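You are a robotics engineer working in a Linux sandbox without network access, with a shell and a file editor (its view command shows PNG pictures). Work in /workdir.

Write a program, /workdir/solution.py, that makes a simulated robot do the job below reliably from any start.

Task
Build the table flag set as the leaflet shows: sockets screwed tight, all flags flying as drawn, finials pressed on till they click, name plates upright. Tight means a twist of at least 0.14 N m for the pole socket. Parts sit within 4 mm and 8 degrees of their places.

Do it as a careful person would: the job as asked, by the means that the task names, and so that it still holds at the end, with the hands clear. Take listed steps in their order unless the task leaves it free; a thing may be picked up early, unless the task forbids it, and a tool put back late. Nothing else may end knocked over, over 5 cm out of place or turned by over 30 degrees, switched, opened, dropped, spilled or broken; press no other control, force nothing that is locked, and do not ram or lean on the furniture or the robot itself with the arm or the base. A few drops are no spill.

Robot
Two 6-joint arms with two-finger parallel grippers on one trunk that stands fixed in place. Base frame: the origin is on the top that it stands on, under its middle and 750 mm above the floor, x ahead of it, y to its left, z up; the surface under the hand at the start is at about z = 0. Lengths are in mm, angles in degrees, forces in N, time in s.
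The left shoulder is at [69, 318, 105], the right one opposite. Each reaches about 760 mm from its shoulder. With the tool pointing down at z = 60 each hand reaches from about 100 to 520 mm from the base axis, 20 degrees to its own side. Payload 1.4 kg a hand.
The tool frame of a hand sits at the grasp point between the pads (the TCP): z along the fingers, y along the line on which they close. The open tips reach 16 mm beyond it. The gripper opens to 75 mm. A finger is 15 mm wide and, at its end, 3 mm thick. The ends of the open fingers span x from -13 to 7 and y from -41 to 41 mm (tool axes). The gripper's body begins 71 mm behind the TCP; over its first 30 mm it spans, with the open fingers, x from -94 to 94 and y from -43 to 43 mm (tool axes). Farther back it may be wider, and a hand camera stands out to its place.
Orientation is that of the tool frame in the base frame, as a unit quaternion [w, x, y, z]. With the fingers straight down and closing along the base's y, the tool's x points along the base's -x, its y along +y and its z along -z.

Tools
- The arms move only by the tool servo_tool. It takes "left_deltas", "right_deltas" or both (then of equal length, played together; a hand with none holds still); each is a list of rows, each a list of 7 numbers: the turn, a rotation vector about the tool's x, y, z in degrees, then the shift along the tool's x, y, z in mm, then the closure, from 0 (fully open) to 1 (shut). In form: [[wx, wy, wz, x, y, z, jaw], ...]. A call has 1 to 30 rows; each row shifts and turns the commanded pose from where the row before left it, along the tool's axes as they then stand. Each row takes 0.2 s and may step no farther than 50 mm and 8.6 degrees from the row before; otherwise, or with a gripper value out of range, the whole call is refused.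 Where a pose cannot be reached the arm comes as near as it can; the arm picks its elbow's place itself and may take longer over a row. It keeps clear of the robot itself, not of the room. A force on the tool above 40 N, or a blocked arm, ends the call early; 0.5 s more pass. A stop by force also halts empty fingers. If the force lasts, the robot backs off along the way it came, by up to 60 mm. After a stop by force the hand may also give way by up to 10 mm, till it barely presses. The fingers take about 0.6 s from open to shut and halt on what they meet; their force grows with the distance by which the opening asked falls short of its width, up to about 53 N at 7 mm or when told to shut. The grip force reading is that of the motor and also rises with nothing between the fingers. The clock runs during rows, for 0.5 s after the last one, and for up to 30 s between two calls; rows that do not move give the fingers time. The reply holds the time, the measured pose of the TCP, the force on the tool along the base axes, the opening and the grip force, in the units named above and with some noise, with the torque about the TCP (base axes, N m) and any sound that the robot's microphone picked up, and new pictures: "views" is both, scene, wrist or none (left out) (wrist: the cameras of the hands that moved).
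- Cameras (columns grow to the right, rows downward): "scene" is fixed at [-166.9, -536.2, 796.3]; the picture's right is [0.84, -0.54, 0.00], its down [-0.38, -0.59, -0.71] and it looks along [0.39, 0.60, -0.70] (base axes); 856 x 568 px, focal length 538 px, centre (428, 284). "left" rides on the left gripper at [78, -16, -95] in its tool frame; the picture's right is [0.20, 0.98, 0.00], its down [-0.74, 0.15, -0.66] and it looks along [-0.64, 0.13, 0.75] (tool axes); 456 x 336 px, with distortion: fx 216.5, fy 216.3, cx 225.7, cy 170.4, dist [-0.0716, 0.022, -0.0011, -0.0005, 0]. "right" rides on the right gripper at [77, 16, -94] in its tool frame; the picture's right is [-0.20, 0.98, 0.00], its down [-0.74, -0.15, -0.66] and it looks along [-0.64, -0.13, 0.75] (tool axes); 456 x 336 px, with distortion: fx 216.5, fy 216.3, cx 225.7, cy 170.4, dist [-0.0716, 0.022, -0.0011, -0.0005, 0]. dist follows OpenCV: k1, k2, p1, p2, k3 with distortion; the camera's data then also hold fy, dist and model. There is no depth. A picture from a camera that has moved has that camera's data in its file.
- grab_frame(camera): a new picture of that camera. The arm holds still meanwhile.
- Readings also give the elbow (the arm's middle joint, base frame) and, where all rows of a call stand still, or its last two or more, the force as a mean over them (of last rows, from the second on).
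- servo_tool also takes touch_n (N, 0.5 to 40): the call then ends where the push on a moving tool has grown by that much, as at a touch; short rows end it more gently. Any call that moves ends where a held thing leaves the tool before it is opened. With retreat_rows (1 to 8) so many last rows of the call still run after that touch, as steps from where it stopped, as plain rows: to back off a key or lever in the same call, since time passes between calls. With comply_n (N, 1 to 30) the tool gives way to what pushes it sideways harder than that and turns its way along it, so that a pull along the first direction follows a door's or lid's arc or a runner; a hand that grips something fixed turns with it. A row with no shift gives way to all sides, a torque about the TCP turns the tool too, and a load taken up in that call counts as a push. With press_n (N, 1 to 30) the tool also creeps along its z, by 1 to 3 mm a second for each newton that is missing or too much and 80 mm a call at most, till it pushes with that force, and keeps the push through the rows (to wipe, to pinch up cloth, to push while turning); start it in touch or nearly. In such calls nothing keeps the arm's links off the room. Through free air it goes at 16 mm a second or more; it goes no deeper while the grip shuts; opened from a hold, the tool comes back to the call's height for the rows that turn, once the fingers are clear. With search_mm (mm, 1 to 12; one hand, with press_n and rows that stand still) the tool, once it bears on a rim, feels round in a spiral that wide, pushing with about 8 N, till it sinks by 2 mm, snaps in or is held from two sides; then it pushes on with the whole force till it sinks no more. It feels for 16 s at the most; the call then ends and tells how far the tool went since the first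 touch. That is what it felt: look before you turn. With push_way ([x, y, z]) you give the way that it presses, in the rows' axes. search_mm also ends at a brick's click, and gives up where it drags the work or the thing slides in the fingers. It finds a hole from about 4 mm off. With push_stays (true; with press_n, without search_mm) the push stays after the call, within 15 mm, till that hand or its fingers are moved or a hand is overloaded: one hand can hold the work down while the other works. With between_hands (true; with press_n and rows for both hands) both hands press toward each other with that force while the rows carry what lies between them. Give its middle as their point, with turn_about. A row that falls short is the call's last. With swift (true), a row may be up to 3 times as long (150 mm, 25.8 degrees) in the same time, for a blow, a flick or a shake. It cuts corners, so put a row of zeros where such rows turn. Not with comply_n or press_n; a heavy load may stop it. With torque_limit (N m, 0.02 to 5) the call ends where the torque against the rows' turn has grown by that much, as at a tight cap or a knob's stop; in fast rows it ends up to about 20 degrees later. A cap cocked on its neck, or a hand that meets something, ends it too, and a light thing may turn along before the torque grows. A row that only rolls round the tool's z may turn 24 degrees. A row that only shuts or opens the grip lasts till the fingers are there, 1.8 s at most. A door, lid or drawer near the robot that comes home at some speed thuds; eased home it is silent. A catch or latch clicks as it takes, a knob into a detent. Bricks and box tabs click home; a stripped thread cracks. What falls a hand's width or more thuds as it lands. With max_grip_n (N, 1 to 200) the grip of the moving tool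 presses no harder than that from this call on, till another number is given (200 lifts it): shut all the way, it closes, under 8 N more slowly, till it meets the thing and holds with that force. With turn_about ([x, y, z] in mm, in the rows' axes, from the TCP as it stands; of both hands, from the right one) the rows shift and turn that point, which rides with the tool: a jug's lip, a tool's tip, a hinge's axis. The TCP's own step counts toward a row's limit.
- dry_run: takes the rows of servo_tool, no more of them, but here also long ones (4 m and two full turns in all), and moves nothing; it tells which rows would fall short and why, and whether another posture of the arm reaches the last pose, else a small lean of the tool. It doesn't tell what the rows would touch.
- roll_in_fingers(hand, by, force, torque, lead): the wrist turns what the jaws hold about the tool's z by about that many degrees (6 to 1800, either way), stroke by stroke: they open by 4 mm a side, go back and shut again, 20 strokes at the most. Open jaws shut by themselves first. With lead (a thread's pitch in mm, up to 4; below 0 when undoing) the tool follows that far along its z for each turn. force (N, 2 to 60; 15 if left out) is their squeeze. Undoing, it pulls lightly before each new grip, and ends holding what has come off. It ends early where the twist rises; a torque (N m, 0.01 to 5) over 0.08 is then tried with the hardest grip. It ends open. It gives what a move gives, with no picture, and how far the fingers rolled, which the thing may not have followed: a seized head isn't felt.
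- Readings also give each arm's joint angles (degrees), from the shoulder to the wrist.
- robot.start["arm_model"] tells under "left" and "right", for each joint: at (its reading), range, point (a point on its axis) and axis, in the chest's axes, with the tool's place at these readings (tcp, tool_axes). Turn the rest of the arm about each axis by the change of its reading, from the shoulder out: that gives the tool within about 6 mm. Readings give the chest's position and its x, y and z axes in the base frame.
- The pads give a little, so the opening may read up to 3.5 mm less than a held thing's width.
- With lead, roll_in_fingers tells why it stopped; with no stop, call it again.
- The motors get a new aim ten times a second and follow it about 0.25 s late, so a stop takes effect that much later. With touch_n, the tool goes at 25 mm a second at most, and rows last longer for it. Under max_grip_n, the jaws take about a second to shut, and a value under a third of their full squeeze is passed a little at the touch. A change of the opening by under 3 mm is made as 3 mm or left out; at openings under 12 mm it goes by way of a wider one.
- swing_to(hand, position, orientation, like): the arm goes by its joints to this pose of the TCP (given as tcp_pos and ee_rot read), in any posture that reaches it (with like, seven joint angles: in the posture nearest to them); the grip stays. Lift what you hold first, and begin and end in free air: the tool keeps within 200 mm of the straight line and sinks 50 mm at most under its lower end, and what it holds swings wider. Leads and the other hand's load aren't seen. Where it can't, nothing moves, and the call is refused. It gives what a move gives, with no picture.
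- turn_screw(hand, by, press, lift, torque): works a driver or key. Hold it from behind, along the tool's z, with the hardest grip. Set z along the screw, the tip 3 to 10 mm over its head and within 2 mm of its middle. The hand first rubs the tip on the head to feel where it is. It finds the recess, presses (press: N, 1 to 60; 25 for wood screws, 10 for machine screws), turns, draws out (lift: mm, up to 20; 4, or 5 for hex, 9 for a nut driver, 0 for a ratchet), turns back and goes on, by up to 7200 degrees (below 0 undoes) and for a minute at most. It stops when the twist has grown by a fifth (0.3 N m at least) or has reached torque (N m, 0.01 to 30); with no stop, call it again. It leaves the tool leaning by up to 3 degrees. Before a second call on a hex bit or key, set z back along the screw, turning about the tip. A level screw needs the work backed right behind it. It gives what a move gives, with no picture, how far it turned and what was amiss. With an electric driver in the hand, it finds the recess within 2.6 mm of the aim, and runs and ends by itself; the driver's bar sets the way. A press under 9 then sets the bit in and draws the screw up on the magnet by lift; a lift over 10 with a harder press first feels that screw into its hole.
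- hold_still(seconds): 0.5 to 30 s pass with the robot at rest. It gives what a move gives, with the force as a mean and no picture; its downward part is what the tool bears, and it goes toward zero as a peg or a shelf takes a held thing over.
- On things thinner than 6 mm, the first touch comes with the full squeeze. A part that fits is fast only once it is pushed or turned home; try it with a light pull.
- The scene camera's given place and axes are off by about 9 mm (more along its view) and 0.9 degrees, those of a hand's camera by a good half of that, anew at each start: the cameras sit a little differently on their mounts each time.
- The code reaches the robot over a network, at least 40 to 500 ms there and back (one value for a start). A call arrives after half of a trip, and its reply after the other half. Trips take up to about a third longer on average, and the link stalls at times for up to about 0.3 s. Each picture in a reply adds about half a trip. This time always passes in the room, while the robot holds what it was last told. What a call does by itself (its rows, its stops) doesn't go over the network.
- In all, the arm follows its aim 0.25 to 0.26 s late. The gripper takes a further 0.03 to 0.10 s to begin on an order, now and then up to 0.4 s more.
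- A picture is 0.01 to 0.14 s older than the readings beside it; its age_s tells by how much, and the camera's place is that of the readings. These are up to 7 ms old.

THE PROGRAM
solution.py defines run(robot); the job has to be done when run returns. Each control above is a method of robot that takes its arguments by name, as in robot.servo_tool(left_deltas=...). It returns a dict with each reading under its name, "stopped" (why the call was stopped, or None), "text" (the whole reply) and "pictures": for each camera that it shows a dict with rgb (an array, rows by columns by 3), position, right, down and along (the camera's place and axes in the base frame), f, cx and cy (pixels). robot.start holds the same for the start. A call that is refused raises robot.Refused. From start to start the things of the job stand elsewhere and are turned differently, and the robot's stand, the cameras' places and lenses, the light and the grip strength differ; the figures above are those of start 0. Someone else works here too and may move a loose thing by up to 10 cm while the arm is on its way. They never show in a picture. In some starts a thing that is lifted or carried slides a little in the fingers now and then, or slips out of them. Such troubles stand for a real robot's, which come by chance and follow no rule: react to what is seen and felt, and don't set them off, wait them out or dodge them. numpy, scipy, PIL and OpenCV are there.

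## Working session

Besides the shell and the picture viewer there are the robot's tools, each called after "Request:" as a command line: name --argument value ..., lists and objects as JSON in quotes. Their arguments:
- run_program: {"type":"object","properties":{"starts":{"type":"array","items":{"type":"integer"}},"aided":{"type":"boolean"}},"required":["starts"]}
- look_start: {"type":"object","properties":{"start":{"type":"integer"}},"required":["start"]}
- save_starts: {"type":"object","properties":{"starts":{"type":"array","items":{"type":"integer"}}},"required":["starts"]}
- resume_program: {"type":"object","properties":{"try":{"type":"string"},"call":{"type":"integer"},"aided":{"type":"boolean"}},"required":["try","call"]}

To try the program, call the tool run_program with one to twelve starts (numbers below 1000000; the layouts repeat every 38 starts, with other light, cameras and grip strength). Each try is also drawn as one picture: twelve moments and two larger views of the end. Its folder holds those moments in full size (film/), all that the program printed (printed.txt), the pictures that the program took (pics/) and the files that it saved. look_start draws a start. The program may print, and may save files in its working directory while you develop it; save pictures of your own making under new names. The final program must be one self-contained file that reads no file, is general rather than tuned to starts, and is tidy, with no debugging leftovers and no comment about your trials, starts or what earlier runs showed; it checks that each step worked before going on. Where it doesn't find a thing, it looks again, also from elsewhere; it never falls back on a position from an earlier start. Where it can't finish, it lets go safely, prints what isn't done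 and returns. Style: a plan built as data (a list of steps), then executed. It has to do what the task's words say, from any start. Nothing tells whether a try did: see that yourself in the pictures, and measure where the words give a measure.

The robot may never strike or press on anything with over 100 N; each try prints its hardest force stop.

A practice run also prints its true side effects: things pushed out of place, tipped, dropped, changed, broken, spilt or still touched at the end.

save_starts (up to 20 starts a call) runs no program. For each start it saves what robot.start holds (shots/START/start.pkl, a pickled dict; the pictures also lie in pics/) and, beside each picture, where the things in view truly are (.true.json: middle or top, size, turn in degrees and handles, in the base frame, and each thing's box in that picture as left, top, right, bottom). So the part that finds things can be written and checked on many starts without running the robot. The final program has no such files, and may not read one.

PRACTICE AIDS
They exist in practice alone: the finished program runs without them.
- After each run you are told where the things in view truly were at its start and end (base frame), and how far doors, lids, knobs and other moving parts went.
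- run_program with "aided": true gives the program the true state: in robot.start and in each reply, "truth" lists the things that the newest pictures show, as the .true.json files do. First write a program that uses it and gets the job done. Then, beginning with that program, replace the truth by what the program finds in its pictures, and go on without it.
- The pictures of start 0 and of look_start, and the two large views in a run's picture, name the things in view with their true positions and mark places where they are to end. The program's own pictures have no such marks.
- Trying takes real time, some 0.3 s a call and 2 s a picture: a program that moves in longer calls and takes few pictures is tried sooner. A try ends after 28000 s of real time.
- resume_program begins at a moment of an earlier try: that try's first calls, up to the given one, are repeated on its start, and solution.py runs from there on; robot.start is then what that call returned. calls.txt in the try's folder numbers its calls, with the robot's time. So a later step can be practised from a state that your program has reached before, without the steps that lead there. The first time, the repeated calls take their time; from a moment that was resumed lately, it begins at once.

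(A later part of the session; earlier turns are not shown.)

```bash
cd /workdir
cat > src/r_plates.py <<'EOF'


# ---------------------------------------------------------------- name plates

PLATE_GRIPS = Grips(PLATES[0], 3.8, 18, 45, lambda x, height, tilt, depth: (x / 25) ** 2 + (tilt / 50) ** 2,
                    (-28, -14, 0, 14, 28), [25], (0, 180), np.arange(-80, 81, 10), [8])
PLATE_SEATED = BASE_TOP + 1
DIP = 7.0  # degrees by which a plate's first corner goes ahead


def plate_errand(cell, plate, k):
    back, half_turn = grid((0, 3, 5.5, 8, 11), (0, 180))
    goals = seat(cell, SLOTS[k], SLOT_TOP) @ turn(X, back) @ shift(z=PLATE_SEATED - SLOT_TOP) @ turn(Z, half_turn)

    def move(arm, grips, grasps, costs):
        return cheapest_move(cell, arm, plate, grips, grasps, costs, goals, (back / 6) ** 2, LIFT)

    return Errand(plate, (PLATE_GRIPS,), LIFT, move)


def stand_plate(cell, k):
    """Dips one corner of a name plate into its slot, slides it to the slot's end, and lowers the other corner."""
    plate = cell.all(PLATES[k])[0]
    move = fetch(cell, plate_errand(cell, plate, k))
    arm, level = move.arm, inverse(cell.base.pose) @ move.goal
    corner = np.sign((arm.grasp @ arm.build.camera)[X, 3]) * np.array([45, 0, 0])

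    def dipped(along, height, angle):
        return cell.base.pose @ level @ shift(*corner + along * unit(corner) + height * UP) @ turn(Y, np.sign(corner[X]) * angle) @ shift(*-corner)

    move.goal = dipped(-8, 0, DIP)
    insert(cell, move, cell.base, SLOT_TOP - PLATE_SEATED, (5, 1.3), 6)
    for stop in ((3.5, 3, DIP), (3.5, 3, 2), (2.5, -2, 0)):
        arm.glide(dipped(*stop) @ arm.grasp, 3)
        print("    at", untwist(inverse(cell.base.pose @ level) @ plate.pose), arm.force)
    push(arm, 4)
    print("    pushed to", untwist(inverse(seat(cell, SLOTS[k], 0)) @ plate.pose))
    if plate.pose[2, 3] > PLATE_SEATED + 3.5:
        raise Trouble(f"the {plate.kind.name} doesn't go down into its slot")
    push(arm, 0)
    let_go(arm)
    plate.pose, cell.mounted[plate.kind, k] = seat(cell, SLOTS[k], PLATE_SEATED), plate
    withdraw(arm)
    arm.look()
EOF
python build.py dev.py x2.py
```

```text
(no output)
```

Request:
resume_program --try "031_start1" --call 670 --aided true

```text
start 1: the program ran to its end; ended at 1930 s after 60 calls; force stops 0; side effects: none; picture: runs/032_start1/film.png
truly, at the start (base frame, mm): flag set base middle [275.0, 12.0, 17.0], turned -11.0 degrees; flag pole middle [288.0, 365.0, 87.0], turned -90.0 degrees; chinese table flag middle [410.0, -263.0, 12.0], turned -45.0 degrees; flag pole middle [348.0, 365.0, 87.0], turned -90.0 degrees; office flag middle [252.0, -185.0, 9.0], turned -121.0 degrees; flag pole middle [408.0, 365.0, 87.0], turned -90.0 degrees; german table flag middle [348.0, -252.0, 37.0], turned -90.0 degrees; china name plate middle [348.0, -385.0, 25.0], turned 0.0 degrees; germany name plate middle [348.0, -350.0, 25.0], turned 0.0 degrees; pole socket middle [362.0, 282.0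, 20.0], turned 97.0 degrees; finial middle [307.0, 431.0, 8.0], turned -62.0 degrees; pole socket middle [457.0, 192.0, 16.0], turned -7.0 degrees; finial middle [385.0, 207.0, 16.0], turned -125.0 degrees; pole socket middle [447.0, 260.0, 22.0], turned 57.0 degrees; finial middle [232.0, 227.0, 8.0], turned 34.0 degrees; pole board middle [348.0, 295.0, 18.0], turned -90.0 degrees
truly, at the end (base frame, mm): flag set base middle [274.0, 11.0, 17.0], turned -10.0 degrees; flag pole middle [147.0, 53.0, 115.0], turned -165.0 degrees; chinese table flag middle [190.0, 47.0, 146.0], turned -8.0 degrees; flag pole middle [251.0, 34.0, 115.0], turned 76.0 degrees; office flag middle [293.0, 27.0, 146.0], turned -9.0 degrees; flag pole middle [354.0, 15.0, 115.0], turned 97.0 degrees; german table flag middle [396.0, 7.0, 146.0], turned -10.0 degrees; china name plate middle [175.0, -1.0, 39.0], turned -10.0 degrees; germany name plate middle [377.0, -38.0, 39.0], turned -10.0 degrees; pole socket middle [248.0, 34.0, 41.0], turned 92.0 degrees; finial middle [254.0, 34.0, 199.0], turned -105.0 degrees; pole socket middle [351.0, 15.0, 41.0], turned 48.0 degrees; finial middle [151.0, 54.0, 199.0], turned 139.0 degrees; pole socket middle [145.0, 53.0, 41.0], turned 28.0 degrees; yellow plug middle [503.0, -175.0, 12.0], turned 89.0 degrees; blue plug middle [537.0, -205.0, 11.0], turned 2.0 degrees
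[ 0.14 -0.04  7.93  0.12 -8.06 -0.32] [ 1.9 -4.6 -1.1]
    at [-0.57  0.08  5.61 -0.05 -2.84 -0.3 ] [-2.3 -2.7 -0.2]
    at [-1.29 -0.23  1.45  0.16 -0.66 -0.09] [-0.6 -1.   5.2]
    pushed to [-1.    0.56 20.54  8.12 -0.87 -0.09]
== ck 701 clock 1872 cpu 2 next 20 stand_plate
[('flag set base', [274.0, 11.0, 17.0], -10.0, 0), ('china name plate', [175.0, -1.0, 39.0], -10.0, 0), ('germany name plate', [348.0, -350.0, 25.0], 0.0, 0), ('finial', [254.0, 34.0, 199.0], -105.0, 2), ('finial', [151.0, 54.0, 199.0], 140.0, 2)]
## stand_plate [1]
    Germany plate scores 0.90 0.90 (known 0.90 0.90), 2.8 mm from where it was, lean 1
    move: right cost 1.9 grasp at [-2.31  0.   33.  ] tilt 0 goal [383.44 -42.43  20.65] lean 6
    confirmed 0.97 1.00 [ 0.88  0.56 -0.27  0.93 -0.47 -0.31]
      line up [-0.68  0.54  1.29] [-0.06  0.11  0.07 -0.22 -0.04 -0.19]
    pick miss [-1.41 -0.76 -0.22 -0.05  0.13 -0.04]
    in hand: width 3.1 support 0.94 n 32 [ 0.32  0.17 -0.05  0.97 -0.7   0.18] [0.35 0.25 0.99 0.28 0.85 0.34]
    move: right cost 2.0 grasp at [-4.47 -0.04 32.34] tilt 1 goal [383.44 -42.43  20.65] lean 6
    in hand: width 3.1 support 0.90 n 32 [ 0.05 -0.15 -0.09 -1.58  0.75 -0.33] [0.36 0.25 0.99 0.29 0.97 0.37]
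    base seen 0.53 0.87 [ 0.72 -0.48  0.1 ] [-0.01 -0.04  0.02]
      line up [-0.71 -0.96 -5.91] [-0.03 -0.49 -0.14  0.11 -0.15 -0.03]
    in hand: width 3.1 support 1.00 n 31 [ 0.22  0.08  0.16  0.69 -0.45  0.68] [0.35 0.25 0.99 0.28 0.84 0.35]
    base seen 0.52 0.79 [ 0.71 -1.46 -0.54] [-0.01  0.07 -0.27]
      line up [-2.34 -2.07 -1.97] [-0.06 -0.41 -0.56  0.1  -0.27  0.06]
      line up [ 0.33 -1.    1.46] [ 0.07 -0.28 -0.6   0.08 -0.15  0.07]
      line up [-0.38  1.1   1.51] [ 0.03 -0.21 -0.58  0.08 -0.11  0.04]
      line up [0.81 0.37 4.26] [ 0.05 -0.12 -0.34 -0.13 -0.09  0.05]
    peck [0. 0.] above [0.71 0.53 7.26] reached [ 0.9   1.07 -6.22] [ 0.9   1.07 -6.22] [-5.7 -3.2 -0.6]
    at [-0.18  0.11  7.39  0.01 -7.97  0.25] [ 3.2  0.7 -0.2]
    at [-1.02  0.52  4.71  0.11 -2.86  0.1 ] [-5.8 -2.9 -2.7]
    at [-0.53  1.03  1.53  0.45 -0.44  0.17] [-4.7 -2.3 -0.3]
    pushed to [-0.65  1.68 20.11  5.74 -0.52  0.34]
== ck 730 clock 1930 cpu 3 next 21 stand_plate
[('flag set base', [274.0, 11.0, 17.0], -10.0, 0), ('china name plate', [175.0, -1.0, 39.0], -10.0, 0), ('germany name plate', [377.0, -38.0, 39.0], -10.0, 0), ('finial', [254.0, 34.0, 199.0], -105.0, 2), ('finial', [151.0, 54.0, 199.0], 139.0, 2)]
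end clock 1930.0 cpu 3 calls 730
```

```bash
cd /workdir; python - <<'EOF'
import re
def sub(fn,a,b,n=1):
    s=open(fn).read(); assert a in s,(fn,a); open(fn,'w').write(s.replace(a,b) if n==0 else s.replace(a,b,n))
# plates
sub('src/r_plates.py','PLATE_SEATED = BASE_TOP + 1','PLATE_SEATED = 22.0')
sub('src/r_plates.py','((3.5, 3, DIP), (3.5, 3, 2), (2.5, -2, 0))','((3.5, 0, DIP), (3.5, 0, 2), (2.5, -5, 0))')
sub('src/r_plates.py','PLATE_SEATED + 3.5','PLATE_SEATED + 1.5')
sub('src/r_plates.py','    arm.look()\n','    check_seat(cell, plate.kind, k, arm.look())\n')
sub('src/r_plates.py','''        print("    at", untwist(inverse(cell.base.pose @ level) @ plate.pose), arm.force)\n''','')
sub('src/r_plates.py','''    plate = cell.all(PLATES[k])[0]
    move = fetch(cell, plate_errand(cell, plate, k))
    arm, level = move.arm,''','''    if (PLATES[k], k) in cell.mounted:
        return check_seat(cell, PLATES[k], k)
    move = fetch(cell, PLATES[k], plate_errand, k)
    arm, plate, level = move.arm, move.arm.held,''')
# things
sub('src/b_shapes.py','    support: float = 0.0\n','    support: float = 0.0\n    tries: int = 0  # how often a hand has set out for it\n')
# arm
sub('src/f_arm.py','        self.aim = self.read\n\n    def take_readings','        self.aim, self.arrived = self.read, self.tool\n\n    def take_readings')
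sub('src/f_arm.py','''        self.bias = np.zeros(6)
        if np.abs''','''        self.bias, self.arrived = np.zeros(6), self.tool
        if np.abs''')
sub('src/f_arm.py','''            print("      line up", miss, self.bias)\n''','')
sub('src/f_arm.py','''            if length(miss - 0.6 * (miss @ way) * way) < within:
                break
''','''            if length(miss - 0.6 * (miss @ way) * way) < within:
                break
        print("      line up", gain, miss, self.bias)
''')
# cell
sub('src/i_cell.py','''        self.rng = np''','''        self.base_lost, self.troubles = False, 0
        self.rng = np''')
sub('src/i_cell.py','''        """The parts of a kind that are not yet on the base, a held one first."""
        return sorted((thing for thing in self.all(kind) if thing not in self.mounted.values()), key=lambda thing: not self.holder(thing))
''','''        """The parts of a kind that are not yet on the base."""
        return [thing for thing in self.all(kind) if thing not in self.mounted.values()]
''')
# stock
sub('src/k_stock.py','''def take_stock(cell):
    """Calibrates the arms, and finds the parts and what stands round them."""
    points = cell.calibrate()
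    cell.things += [*find_leaflet(points), *find_tray(cell.views)]
    cell.things += find''','''def survey(cell):
    """Calibrates the arms, and finds what stands round the work."""
    points = cell.calibrate()
    cell.things += [*find_leaflet(points), *find_tray(cell.views)]


def take_stock(cell):
    cell.things = [MAST, *FEET, UNSEEN, *cell.all(LEAFLET, TRAY)]
    cell.things += find''')
# handling
sub('src/l_handling.py','''    if seen.support < 0.3 and seen.score < 0.5 * min(thing.score, SURE):''','''    if seen.support < (0.3 if cell.troubles else 0.6) and seen.score < 0.8 * min(thing.score, SURE):''')
sub('src/l_handling.py','''    return arm.grips.width - 4.5 < arm.width < arm.grips.width + 2.5 if arm.grips.width > 6 else 1.2 < arm.width < arm.grips.width + 2
''','''    return -(4.5 if arm.grips.width > 6 else 2.6) < arm.width - arm.grips.width < 2.5
''')
sub('src/l_handling.py','''    """Looks how the held thing sits between the pads, and gives the picture."""
    view = arm.look().moved(np.eye(4), 0.05)
    if not gripping(arm):
        raise Trouble(f"the {arm.held.kind.name} is not between the fingers")
    fit_grasp(arm, [view])
    return view
''','''    """Looks how the held thing sits between the pads, and gives the picture. Cloth is too thin to be felt, so it has to be seen."""
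    view, thing = arm.look().moved(np.eye(4), 0.05), arm.held
    if arm.width < max(arm.grips.width - 9, 1) and arm.grips.width > 3 or fit_grasp(arm, [view]) < 0.35 and not 3 < arm.width:
        arm.held, thing.pose = None, shift(z=12 - thing.middle()[Z]) @ thing.pose
        raise Trouble(f"the {thing.kind.name} is not between the fingers")
    return view
''')
sub('src/l_handling.py','''def fit_grasp(arm, views):
''','''def fit_grasp(arm, views):
    """Sets the held thing to where the views show it, and tells how well they do."""
''')
sub('src/l_handling.py','''    arm.held.pose = arm.tool @ inverse(arm.grasp)

''','''    arm.held.pose = arm.tool @ inverse(arm.grasp)
    return best.support

''')
s=open('src/l_handling.py').read()
i=s.index('def fetch(')
s=s[:i]+'''def easiest(cell, errands):
    """Of the errands for parts that are all alike, the one whose part is in hand, or else the one that costs least."""
    def cost(errand):
        move = next_move(cell, errand, errand.thing, len(errand.rests))
        return (move.cost if move else 50) + 6 * errand.thing.tries

    errands = [errand for errand in errands if cell.holder(errand.thing)] or errands
    return min(errands, key=cost) if len(errands) > 1 else errands[0]


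def fetch(cell, kind, errand_for, k):
    """Gets a part of a kind into a hand, if need be by way of the table, so that it can go to place k; gives that move."""
    errand = easiest(cell, [errand_for(cell, thing, k) for thing in cell.loose(kind)])
    thing = errand.thing
    thing.tries += 1
    for _ in range(8):
        holder = cell.holder(thing)
        if not holder:
            views = locate(cell, thing)
            thing.pose = squared_up(thing.pose) if kind in (SOCKET, FINIAL, POLE) else thing.pose
        move = next_move(cell, errand, thing, len(errand.rests))
        if not move:
            raise Trouble(f"no way is found to move the {kind.name}")
        print(f"    move: {move.arm.name} cost {move.cost:.1f} w {move.grips.width} grasp at", move.grasp[:3, 3], f"tilt {180 - lean(move.grasp):.0f} goal", move.goal[:3, 3], f"lean {lean(move.goal):.0f}")
        if not holder:
            pick(cell, thing, move, views, errand.rise)
        elif move.resting is None:
            return move
        else:
            set_down(cell, move, LIFT)
    raise Trouble(f"the {kind.name} can't be got into a fit grip")


def put_away(cell, arm):
    """Leaves what a hand holds on the table."""
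    options = [(arm, arm.grips, arm.grasp[None], np.zeros(1))]
    for rest in arm.held.kind.rests[::-1]:
        for move in resting_moves(cell, arm.held, options, rest, (0, -11, 10, -22, 20)):
            return set_down(cell, move, LIFT)
    raise Trouble(f"there is no place to leave the {arm.held.kind.name}")
'''
s=s.replace('''    print("    set down miss", offset(arm.tool, tool))
    let_go(arm)
''','''    print("    set down miss", offset(arm.tool, tool))
    thing = arm.held
    let_go(arm)
    thing.pose = move.resting
''')
open('src/l_handling.py','w').write(s)
# fitting
sub('src/m_fitting.py','''        raise Trouble("the base has moved")
    if seen.support > 0:
        move_base(cell, seen.pose)
''','''        cell.base_lost = True
        raise Trouble("the base has moved")
    if seen.support > 0:
        move_base(cell, seen.pose)


def find_base(cell):
    known = cell.base.pose
    try:
        locate(cell, cell.base)
    finally:
        found, cell.base.pose = cell.base.pose, known
    move_base(cell, found)
    cell.base_lost = False


def check_seat(cell, kind, k, view=None):
    """Makes sure by sight that a part is in its seat. One that is found elsewhere counts as loose again."""
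    part = cell.mounted[kind, k]
    in_base = inverse(cell.base.pose) @ part.pose

    def misplaced(seen):
        rises = carry(seen, kind.corners)[:, Z] - carry(cell.base.pose @ in_base, kind.corners)[:, Z]
        print("    in seat?", kind.name, rises.max(), (inverse(cell.base.pose @ in_base) @ seen)[:3, 3])
        return np.abs(rises).max() > 4.5 or length((inverse(cell.base.pose @ in_base) @ seen)[:2, 3]) > 6

    if view:
        sight_base(cell, [view], part.pose[:3, 3])
        seen = fit_thing(kind, part.pose, [view], cell.others(part), (1, 1, 2, 3, 3, 3), (5, 3, 2))
        print(f"    seat support {seen.support:.2f}")
        if seen.support > 0.6 and not misplaced(seen.pose):
            return
    views, found = locate(cell, part), part.pose
    if length(found[:3, 3] - (cell.base.pose @ in_base)[:3, 3]) < 30:
        sight_base(cell, views, found[:3, 3])
    part.pose = found if misplaced(found) else cell.base.pose @ in_base
    if misplaced(found):
        del cell.mounted[kind, k]
        raise Trouble(f"the {kind.name} is not in its seat")
''')
# sockets
sub('src/n_sockets.py','''def socket_errand(cell, socket, stud):''','''def socket_errand(cell, socket, k):''')
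sub('src/n_sockets.py','all_round(seat(cell, stud, SOCKET_SEATED))','all_round(seat(cell, STUDS[k], SOCKET_SEATED))')
sub('src/n_sockets.py','''    socket = cell.loose(SOCKET)[0]
    move = fetch(cell, socket_errand(cell, socket, STUDS[k]))
''','''    move = fetch(cell, SOCKET, socket_errand, k)
    socket = move.arm.held
''')
sub('src/n_sockets.py','''    sight_base(cell, [arm.look()], socket.pose[:3, 3])
    arm.glide(socket.pose @ grasps[0], 8)
''','''    sight_base(cell, [arm.look()], socket.pose[:3, 3])
    arm.glide(socket.pose @ grasps[0], 8)
''')
open('src/n_sockets.py','a').write('''

def fit_socket(cell, k):
    if (SOCKET, k) in cell.mounted:
        check_seat(cell, SOCKET, k)
    else:
        place_socket(cell, k)
    screw_socket(cell, k)
''')
# poles
sub('src/o_poles.py','pole, stud):','pole, k):')
sub('src/o_poles.py','seat(cell, stud, POLE','seat(cell, STUDS[k], POLE')
sub('src/o_poles.py','''    pole = cell.loose(POLE)[0]
    move = fetch(cell, pole_errand(cell, pole, STUDS[k]))
    arm = move.arm
''','''    if (POLE, k) in cell.mounted:
        return check_seat(cell, POLE, k)
    move = fetch(cell, POLE, pole_errand, k)
    arm, pole = move.arm, move.arm.held
''')
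open('src/o_poles.py','a').write('    check_seat(cell, POLE, k, arm.look())\n')
# flags
sub('src/p_flags.py','''def hang_flag(cell, k):
    flag = cell.all(FLAGS[k])[0]
    move = fetch(cell, flag_errand(cell, flag, k))
    arm = move.arm
''','''def covered(cell, flag):
    """Whether another loose flag lies on this one."""
    others = [other for kind in FLAGS for other in cell.loose(kind) if other is not flag]
    rising = moved_balls(shift(z=np.array([10, 20, 30])) @ flag.pose, flag.kind.balls)
    return not cell.holder(flag) and gap_to_things(rising, others).min() < -0.5


def hang_flag(cell, k):
    flag = cell.all(FLAGS[k])[0]
    if covered(cell, flag) and not cell.troubles:
        raise Trouble(f"the {flag.kind.name} lies under another")
    move = fetch(cell, FLAGS[k], flag_errand, k)
    arm = move.arm
''')
sub('src/p_flags.py','''    if not best.support > 0.4:
        raise''','''    if not best.support > 0.4:
        check_seat(cell, flag.kind, k)
        raise''')
sub('src/p_flags.py','''    """Swings a flag round its pole with a fingertip till it flies along the base."""''','''    """Swings a flag round its pole with a fingertip till it flies along the base, and tells how many pushes that took."""''')
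sub('src/p_flags.py','''0.7 * count):
            return
''','''0.7 * count):
            return count
''')
open('src/p_flags.py','a').write('''

def fit_flag(cell, k):
    if (FLAGS[k], k) not in cell.mounted:
        hang_flag(cell, k)
    fly_flag(cell, k)


def check_flags(cell):
    """Looks at every flag again, and sets right those that have been brushed aside."""
    for _ in range(3):
        if not sum(fly_flag(cell, k) for k in (2, 1, 0)):
            return
    raise Trouble("the flags don't all stay along the base")
''')
# finials
sub('src/q_finials.py','''    finial = cell.loose(FINIAL)[0]
    move = fetch(cell, finial_errand(cell, finial, k))
    arm = move.arm
''','''    if (FINIAL, k) in cell.mounted:
        return
    move = fetch(cell, FINIAL, finial_errand, k)
    arm, finial = move.arm, move.arm.held
''')
EOF
cat > src/s_plan.py <<'EOF'


# ---------------------------------------------------------------- the plan

@dataclass(eq=False)
class Step:
    """One piece of the job. Stages come in the leaflet's order; within a stage, the order is free."""
    stage: int
    text: str
    action: callable
    place: tuple = ()
    troubles: int = 0


def make_plan():
    places = list(enumerate(("China", "office", "Germany")))
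    return [Step(0, "look round", survey),
            Step(1, "find the parts", take_stock),
            *(Step(2, f"screw the {name} socket tight", fit_socket, (k,)) for k, name in places),
            *(Step(3, f"stand the {name} pole in its socket", place_pole, (k,)) for k, name in places),
            *(Step(4, f"fly the {name} flag", fit_flag, (k,)) for k, name in places[::-1]),
            *(Step(5, f"press on the {name} finial", press_finial, (k,)) for k, name in places),
            *(Step(6, f"stand the {name} plate in its slot", stand_plate, (k,)) for k, name in enumerate(("China", "Germany"))),
            Step(7, "check that all flags still fly as drawn", check_flags)]


MOST_TROUBLES = 6


def attempt(robot, text, action, *arguments):
    """Does something, and tells whether it worked."""
    try:
        action(*arguments)
        return True
    except (Trouble, robot.Refused, ArithmeticError, LookupError, ValueError) as trouble:
        print(f"{text}: {trouble}")
        return False


def back_off(cell, arm):
    """Takes a hand out of its work, the way it came, and sees what it still holds."""
    tight = cell.space(arm).clearance(arm.joints)[0] < 8
    if arm.held is not None and gripping(arm):
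        if tight:
            arm.glide(shift(z=np.clip(arm.arrived[2, 3] - arm.tool[2, 3], 12, 100)) @ arm.tool, 4)
    elif tight:
        if arm.held is None and arm.opening == 0 and arm.width > 3:
            let_go(arm)
        withdraw(arm, 30)
    if arm.held is not None:
        check_grip(arm)


def recover(cell, afresh):
    """Gets ready for another try after trouble; to begin afresh, the hands put down what they hold."""
    cell.busy = None
    for arm in cell.arms:
        attempt(cell.robot, "back off", back_off, cell, arm)
    if cell.base_lost:
        attempt(cell.robot, "find the base", find_base, cell)
    for arm in cell.arms:
        if arm.held is not None and afresh(arm.held):
            attempt(cell.robot, "put the part down", put_away, cell, arm)


def carry_out(cell, steps):
    """Works through the steps, and leaves in the list those that couldn't be done."""
    while steps and steps[0].troubles < MOST_TROUBLES:
        step = steps[0]
        cell.troubles = step.troubles
        if attempt(cell.robot, step.text, step.action, cell, *step.place):
            steps.remove(step)
            continue
        step.troubles += 1
        recover(cell, lambda part: step.troubles % 2 == 0 and len(part.kind.rests) > 1)
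        if not any(arm.held for arm in cell.arms):
            steps.sort(key=lambda waiting: (waiting.stage, waiting.troubles))


def clear_hands(cell):
    recover(cell, lambda part: True)
    for arm in cell.arms:
        attempt(cell.robot, "park", cell.park, arm)


def run(robot):
    cell, steps = Cell(robot), make_plan()
    carry_out(cell, steps)
    clear_hands(cell)
    print("not done: " + "; ".join(step.text for step in steps) if steps else "the flag set is built")
EOF
cat > x3.py <<'EOF'
_attempt=attempt
STATE=[]
def attempt(robot,text,action,*a):
    cell=CELL[0]; steps=STATE[0]
    if steps and steps[0].text==text:
        if cell.robot.n: checkpoint(cell,0,text,[(s.text,s.troubles) for s in steps])
        print('##',text,steps[0].troubles)
    def f(*a):
        try: action(*a)
        except Trouble: print('TROUBLE at call',cell.robot.n,[l for l in cell.robot.last['text'].split('\n') if l.startswith(('heard','stop'))]); raise
        except Exception: print('TROUBLE CRASH'); traceback.print_exc(file=sys.stdout); raise Trouble('crash')
        finally: sys.stdout.flush()
    return _attempt(robot,text,f,*a)
def run(robot):
    cell,i,state=begin(robot); steps=make_plan()
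    if state: 
        by={s.text:s for s in steps}; steps=[by[t] for t,n in state]
        for t,n in state: by[t].troubles=n
    STATE.append(steps)
    carry_out(cell,steps)
    print('##','end'); clear_hands(cell)
    print("not done: " + "; ".join(step.text for step in steps) if steps else "the flag set is built")
    import resource; print('MB',resource.getrusage(resource.RUSAGE_SELF).ru_maxrss//1024)
    finish(cell)
    for _ in range(3): print('.')
EOF
python build.py dev.py x3.py && python -c "import S; print(len(S.make_plan()))"; sed -n '/^class View/,/^class Outline/p' src/d_vision.py; cat src/c_colours.py; free -m
```

```text
17
class View:
    """A picture with the camera's pose and the pieces of the robot that may hide things in it."""
    sway = 0.6  # how far the camera may be from its place

    def __init__(self, picture):
        self.rgb, self.real = straighten(picture)

    def place(self, tool, camera, gains):
        self.tool, self.camera, self.gains, self.maps = tool, camera, np.float32(gains), {}
        self.covers = gripper_pieces(tool, self.width)
        self.open = np.uint8(255) * self.open_area(2)

    def moved(self, change, sway):
        """The same view with the camera moved, and known to be within sway of there."""
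        other = copy.copy(self)
        other.tool, other.camera, other.sway = change @ self.tool, change @ self.camera, sway
        other.covers = [(solid, change @ T) for solid, T in self.covers]
        return other

    def without(self, things):
        """The same view, with no say about the pixels that these things explain."""
        other = copy.copy(self)
        other.open = np.uint8(255) * self.open_area(1, [piece for thing in things for piece in thing.pieces()]) & self.open
        return other

    def votes(self, colour, pixels):
        """For each pixel a vote from -1 to 1 on the colour, and how much say it has."""
        if colour not in self.maps:
            self.maps[colour] = np.uint8(255 * likeness(self.rgb * self.gains, colour))
        say = sample(self.open, pixels) / np.float32(255)
        return (sample(self.maps[colour], pixels) / np.float32(127.5) - 1) * say, say

    def pixels(self, points):
        return to_pixels(carry(inverse(self.camera), points))

    def shows(self, points):
        """The share of the points that lie in the open part of the picture."""
        return sample(self.open, self.pixels(points)[None]).mean() / 255

    def paint(self, canvas, solid, T, value=1, corner=(0, 0)):
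        """Fills the piece's shape in a canvas whose first pixel is the picture's pixel corner."""
        corners = carry(inverse(self.camera) @ T, solid.corners)
        if corners[:, 2].max() > 25:
            flat = to_pixels(corners if corners[:, 2].min() >= 20 else clip_near(corners)) - corner
            cv2.fillConvexPoly(canvas, cv2.convexHull(np.round(flat * 8).astype(np.int32)), value, shift=3)

    def open_area(self, margin, blockers=()):
        """The pixels that show the room, at least margin from the robot and the blockers."""
        hidden = (~self.real).astype(np.uint8)
        for solid, T in self.covers + list(blockers):
            self.paint(hidden, solid, T)
        return cv2.dilate(hidden, np.ones((2 * margin + 1,) * 2, np.uint8)) == 0

    def depth(self, rays, blockers=()):
        """The depth at which each ray meets the robot or one of the blockers, given as (solid, pose)."""
        nearest = np.full(rays.shape[:-1], np.inf)
        ways = unit(rays.reshape(-1, 3))
        for solid, T in self.covers + list(blockers):
            eye = inverse(T) @ self.camera
            towards = (solid.middle - eye[:3, 3]) @ eye[:3, :3]
            if (ways @ towards).max() > np.sqrt(max(towards @ towards - solid.radius ** 2, 0)) - 1e-6 or length(towards) < solid.radius:
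                nearest = np.minimum(nearest, solid.entry(eye[:3, 3], rays @ eye[:3, :3].T))
        return nearest


@dataclass
class Outline:


# ---------------------------------------------------------------- colours

def ramp(value, none, full):
    return np.clip((value - none) / (full - none), 0, 1)


# For each material: its shares of green and blue, and its brightest channel where the table's is 150.
# Each range is given as (too low, low enough, high enough, too high).
ANY = (-2, -1, 998, 999)
COLOURS = {
    "grip": (ANY, (0.2, 0.26, 0.42, 0.48), (-2, -1, 60, 95)),
    "black": (ANY, (0.15, 0.21, 0.4, 0.46), (-2, -1, 50, 75)),
    "brass": ((0.285, 0.315, 0.42, 0.45), (-2, -1, 0.165, 0.215), (15, 30, 998, 999)),
    "wood": ((0.318, 0.333, 0.362, 0.378), (0.18, 0.21, 0.275, 0.305), (45, 75, 998, 999)),
    "mahogany": ((0.25, 0.275, 0.312, 0.328), (0.13, 0.17, 0.26, 0.295), (20, 35, 125, 160)),
    "red": ((-2, -1, 0.225, 0.27), (-2, -1, 0.25, 0.29), (25, 45, 998, 999)),
    "blue": ((0.22, 0.25, 0.34, 0.37), (0.38, 0.44, 998, 999), (25, 45, 998, 999)),
    "pale": ((0.305, 0.322, 0.35, 0.365), (0.265, 0.3, 0.36, 0.39), (55, 85, 998, 999)),
}


def likeness(rgb, colour):
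    """How well balanced RGB values go with a material, from 0 to 1."""
    red, green, blue = (rgb[..., k] + 1 for k in range(3))
    total, result = red + green + blue, 1
    for value, (none, low, high, over) in zip((green / total, blue / total, np.maximum(np.maximum(red, green), blue)), COLOURS[colour]):
        result = result * ramp(value, none, low) * ramp(value, over, high)
    return result
               total        used        free      shared  buff/cache   available
Mem:            3987         399        3517          13         295        3588
Swap:              0           0           0
```

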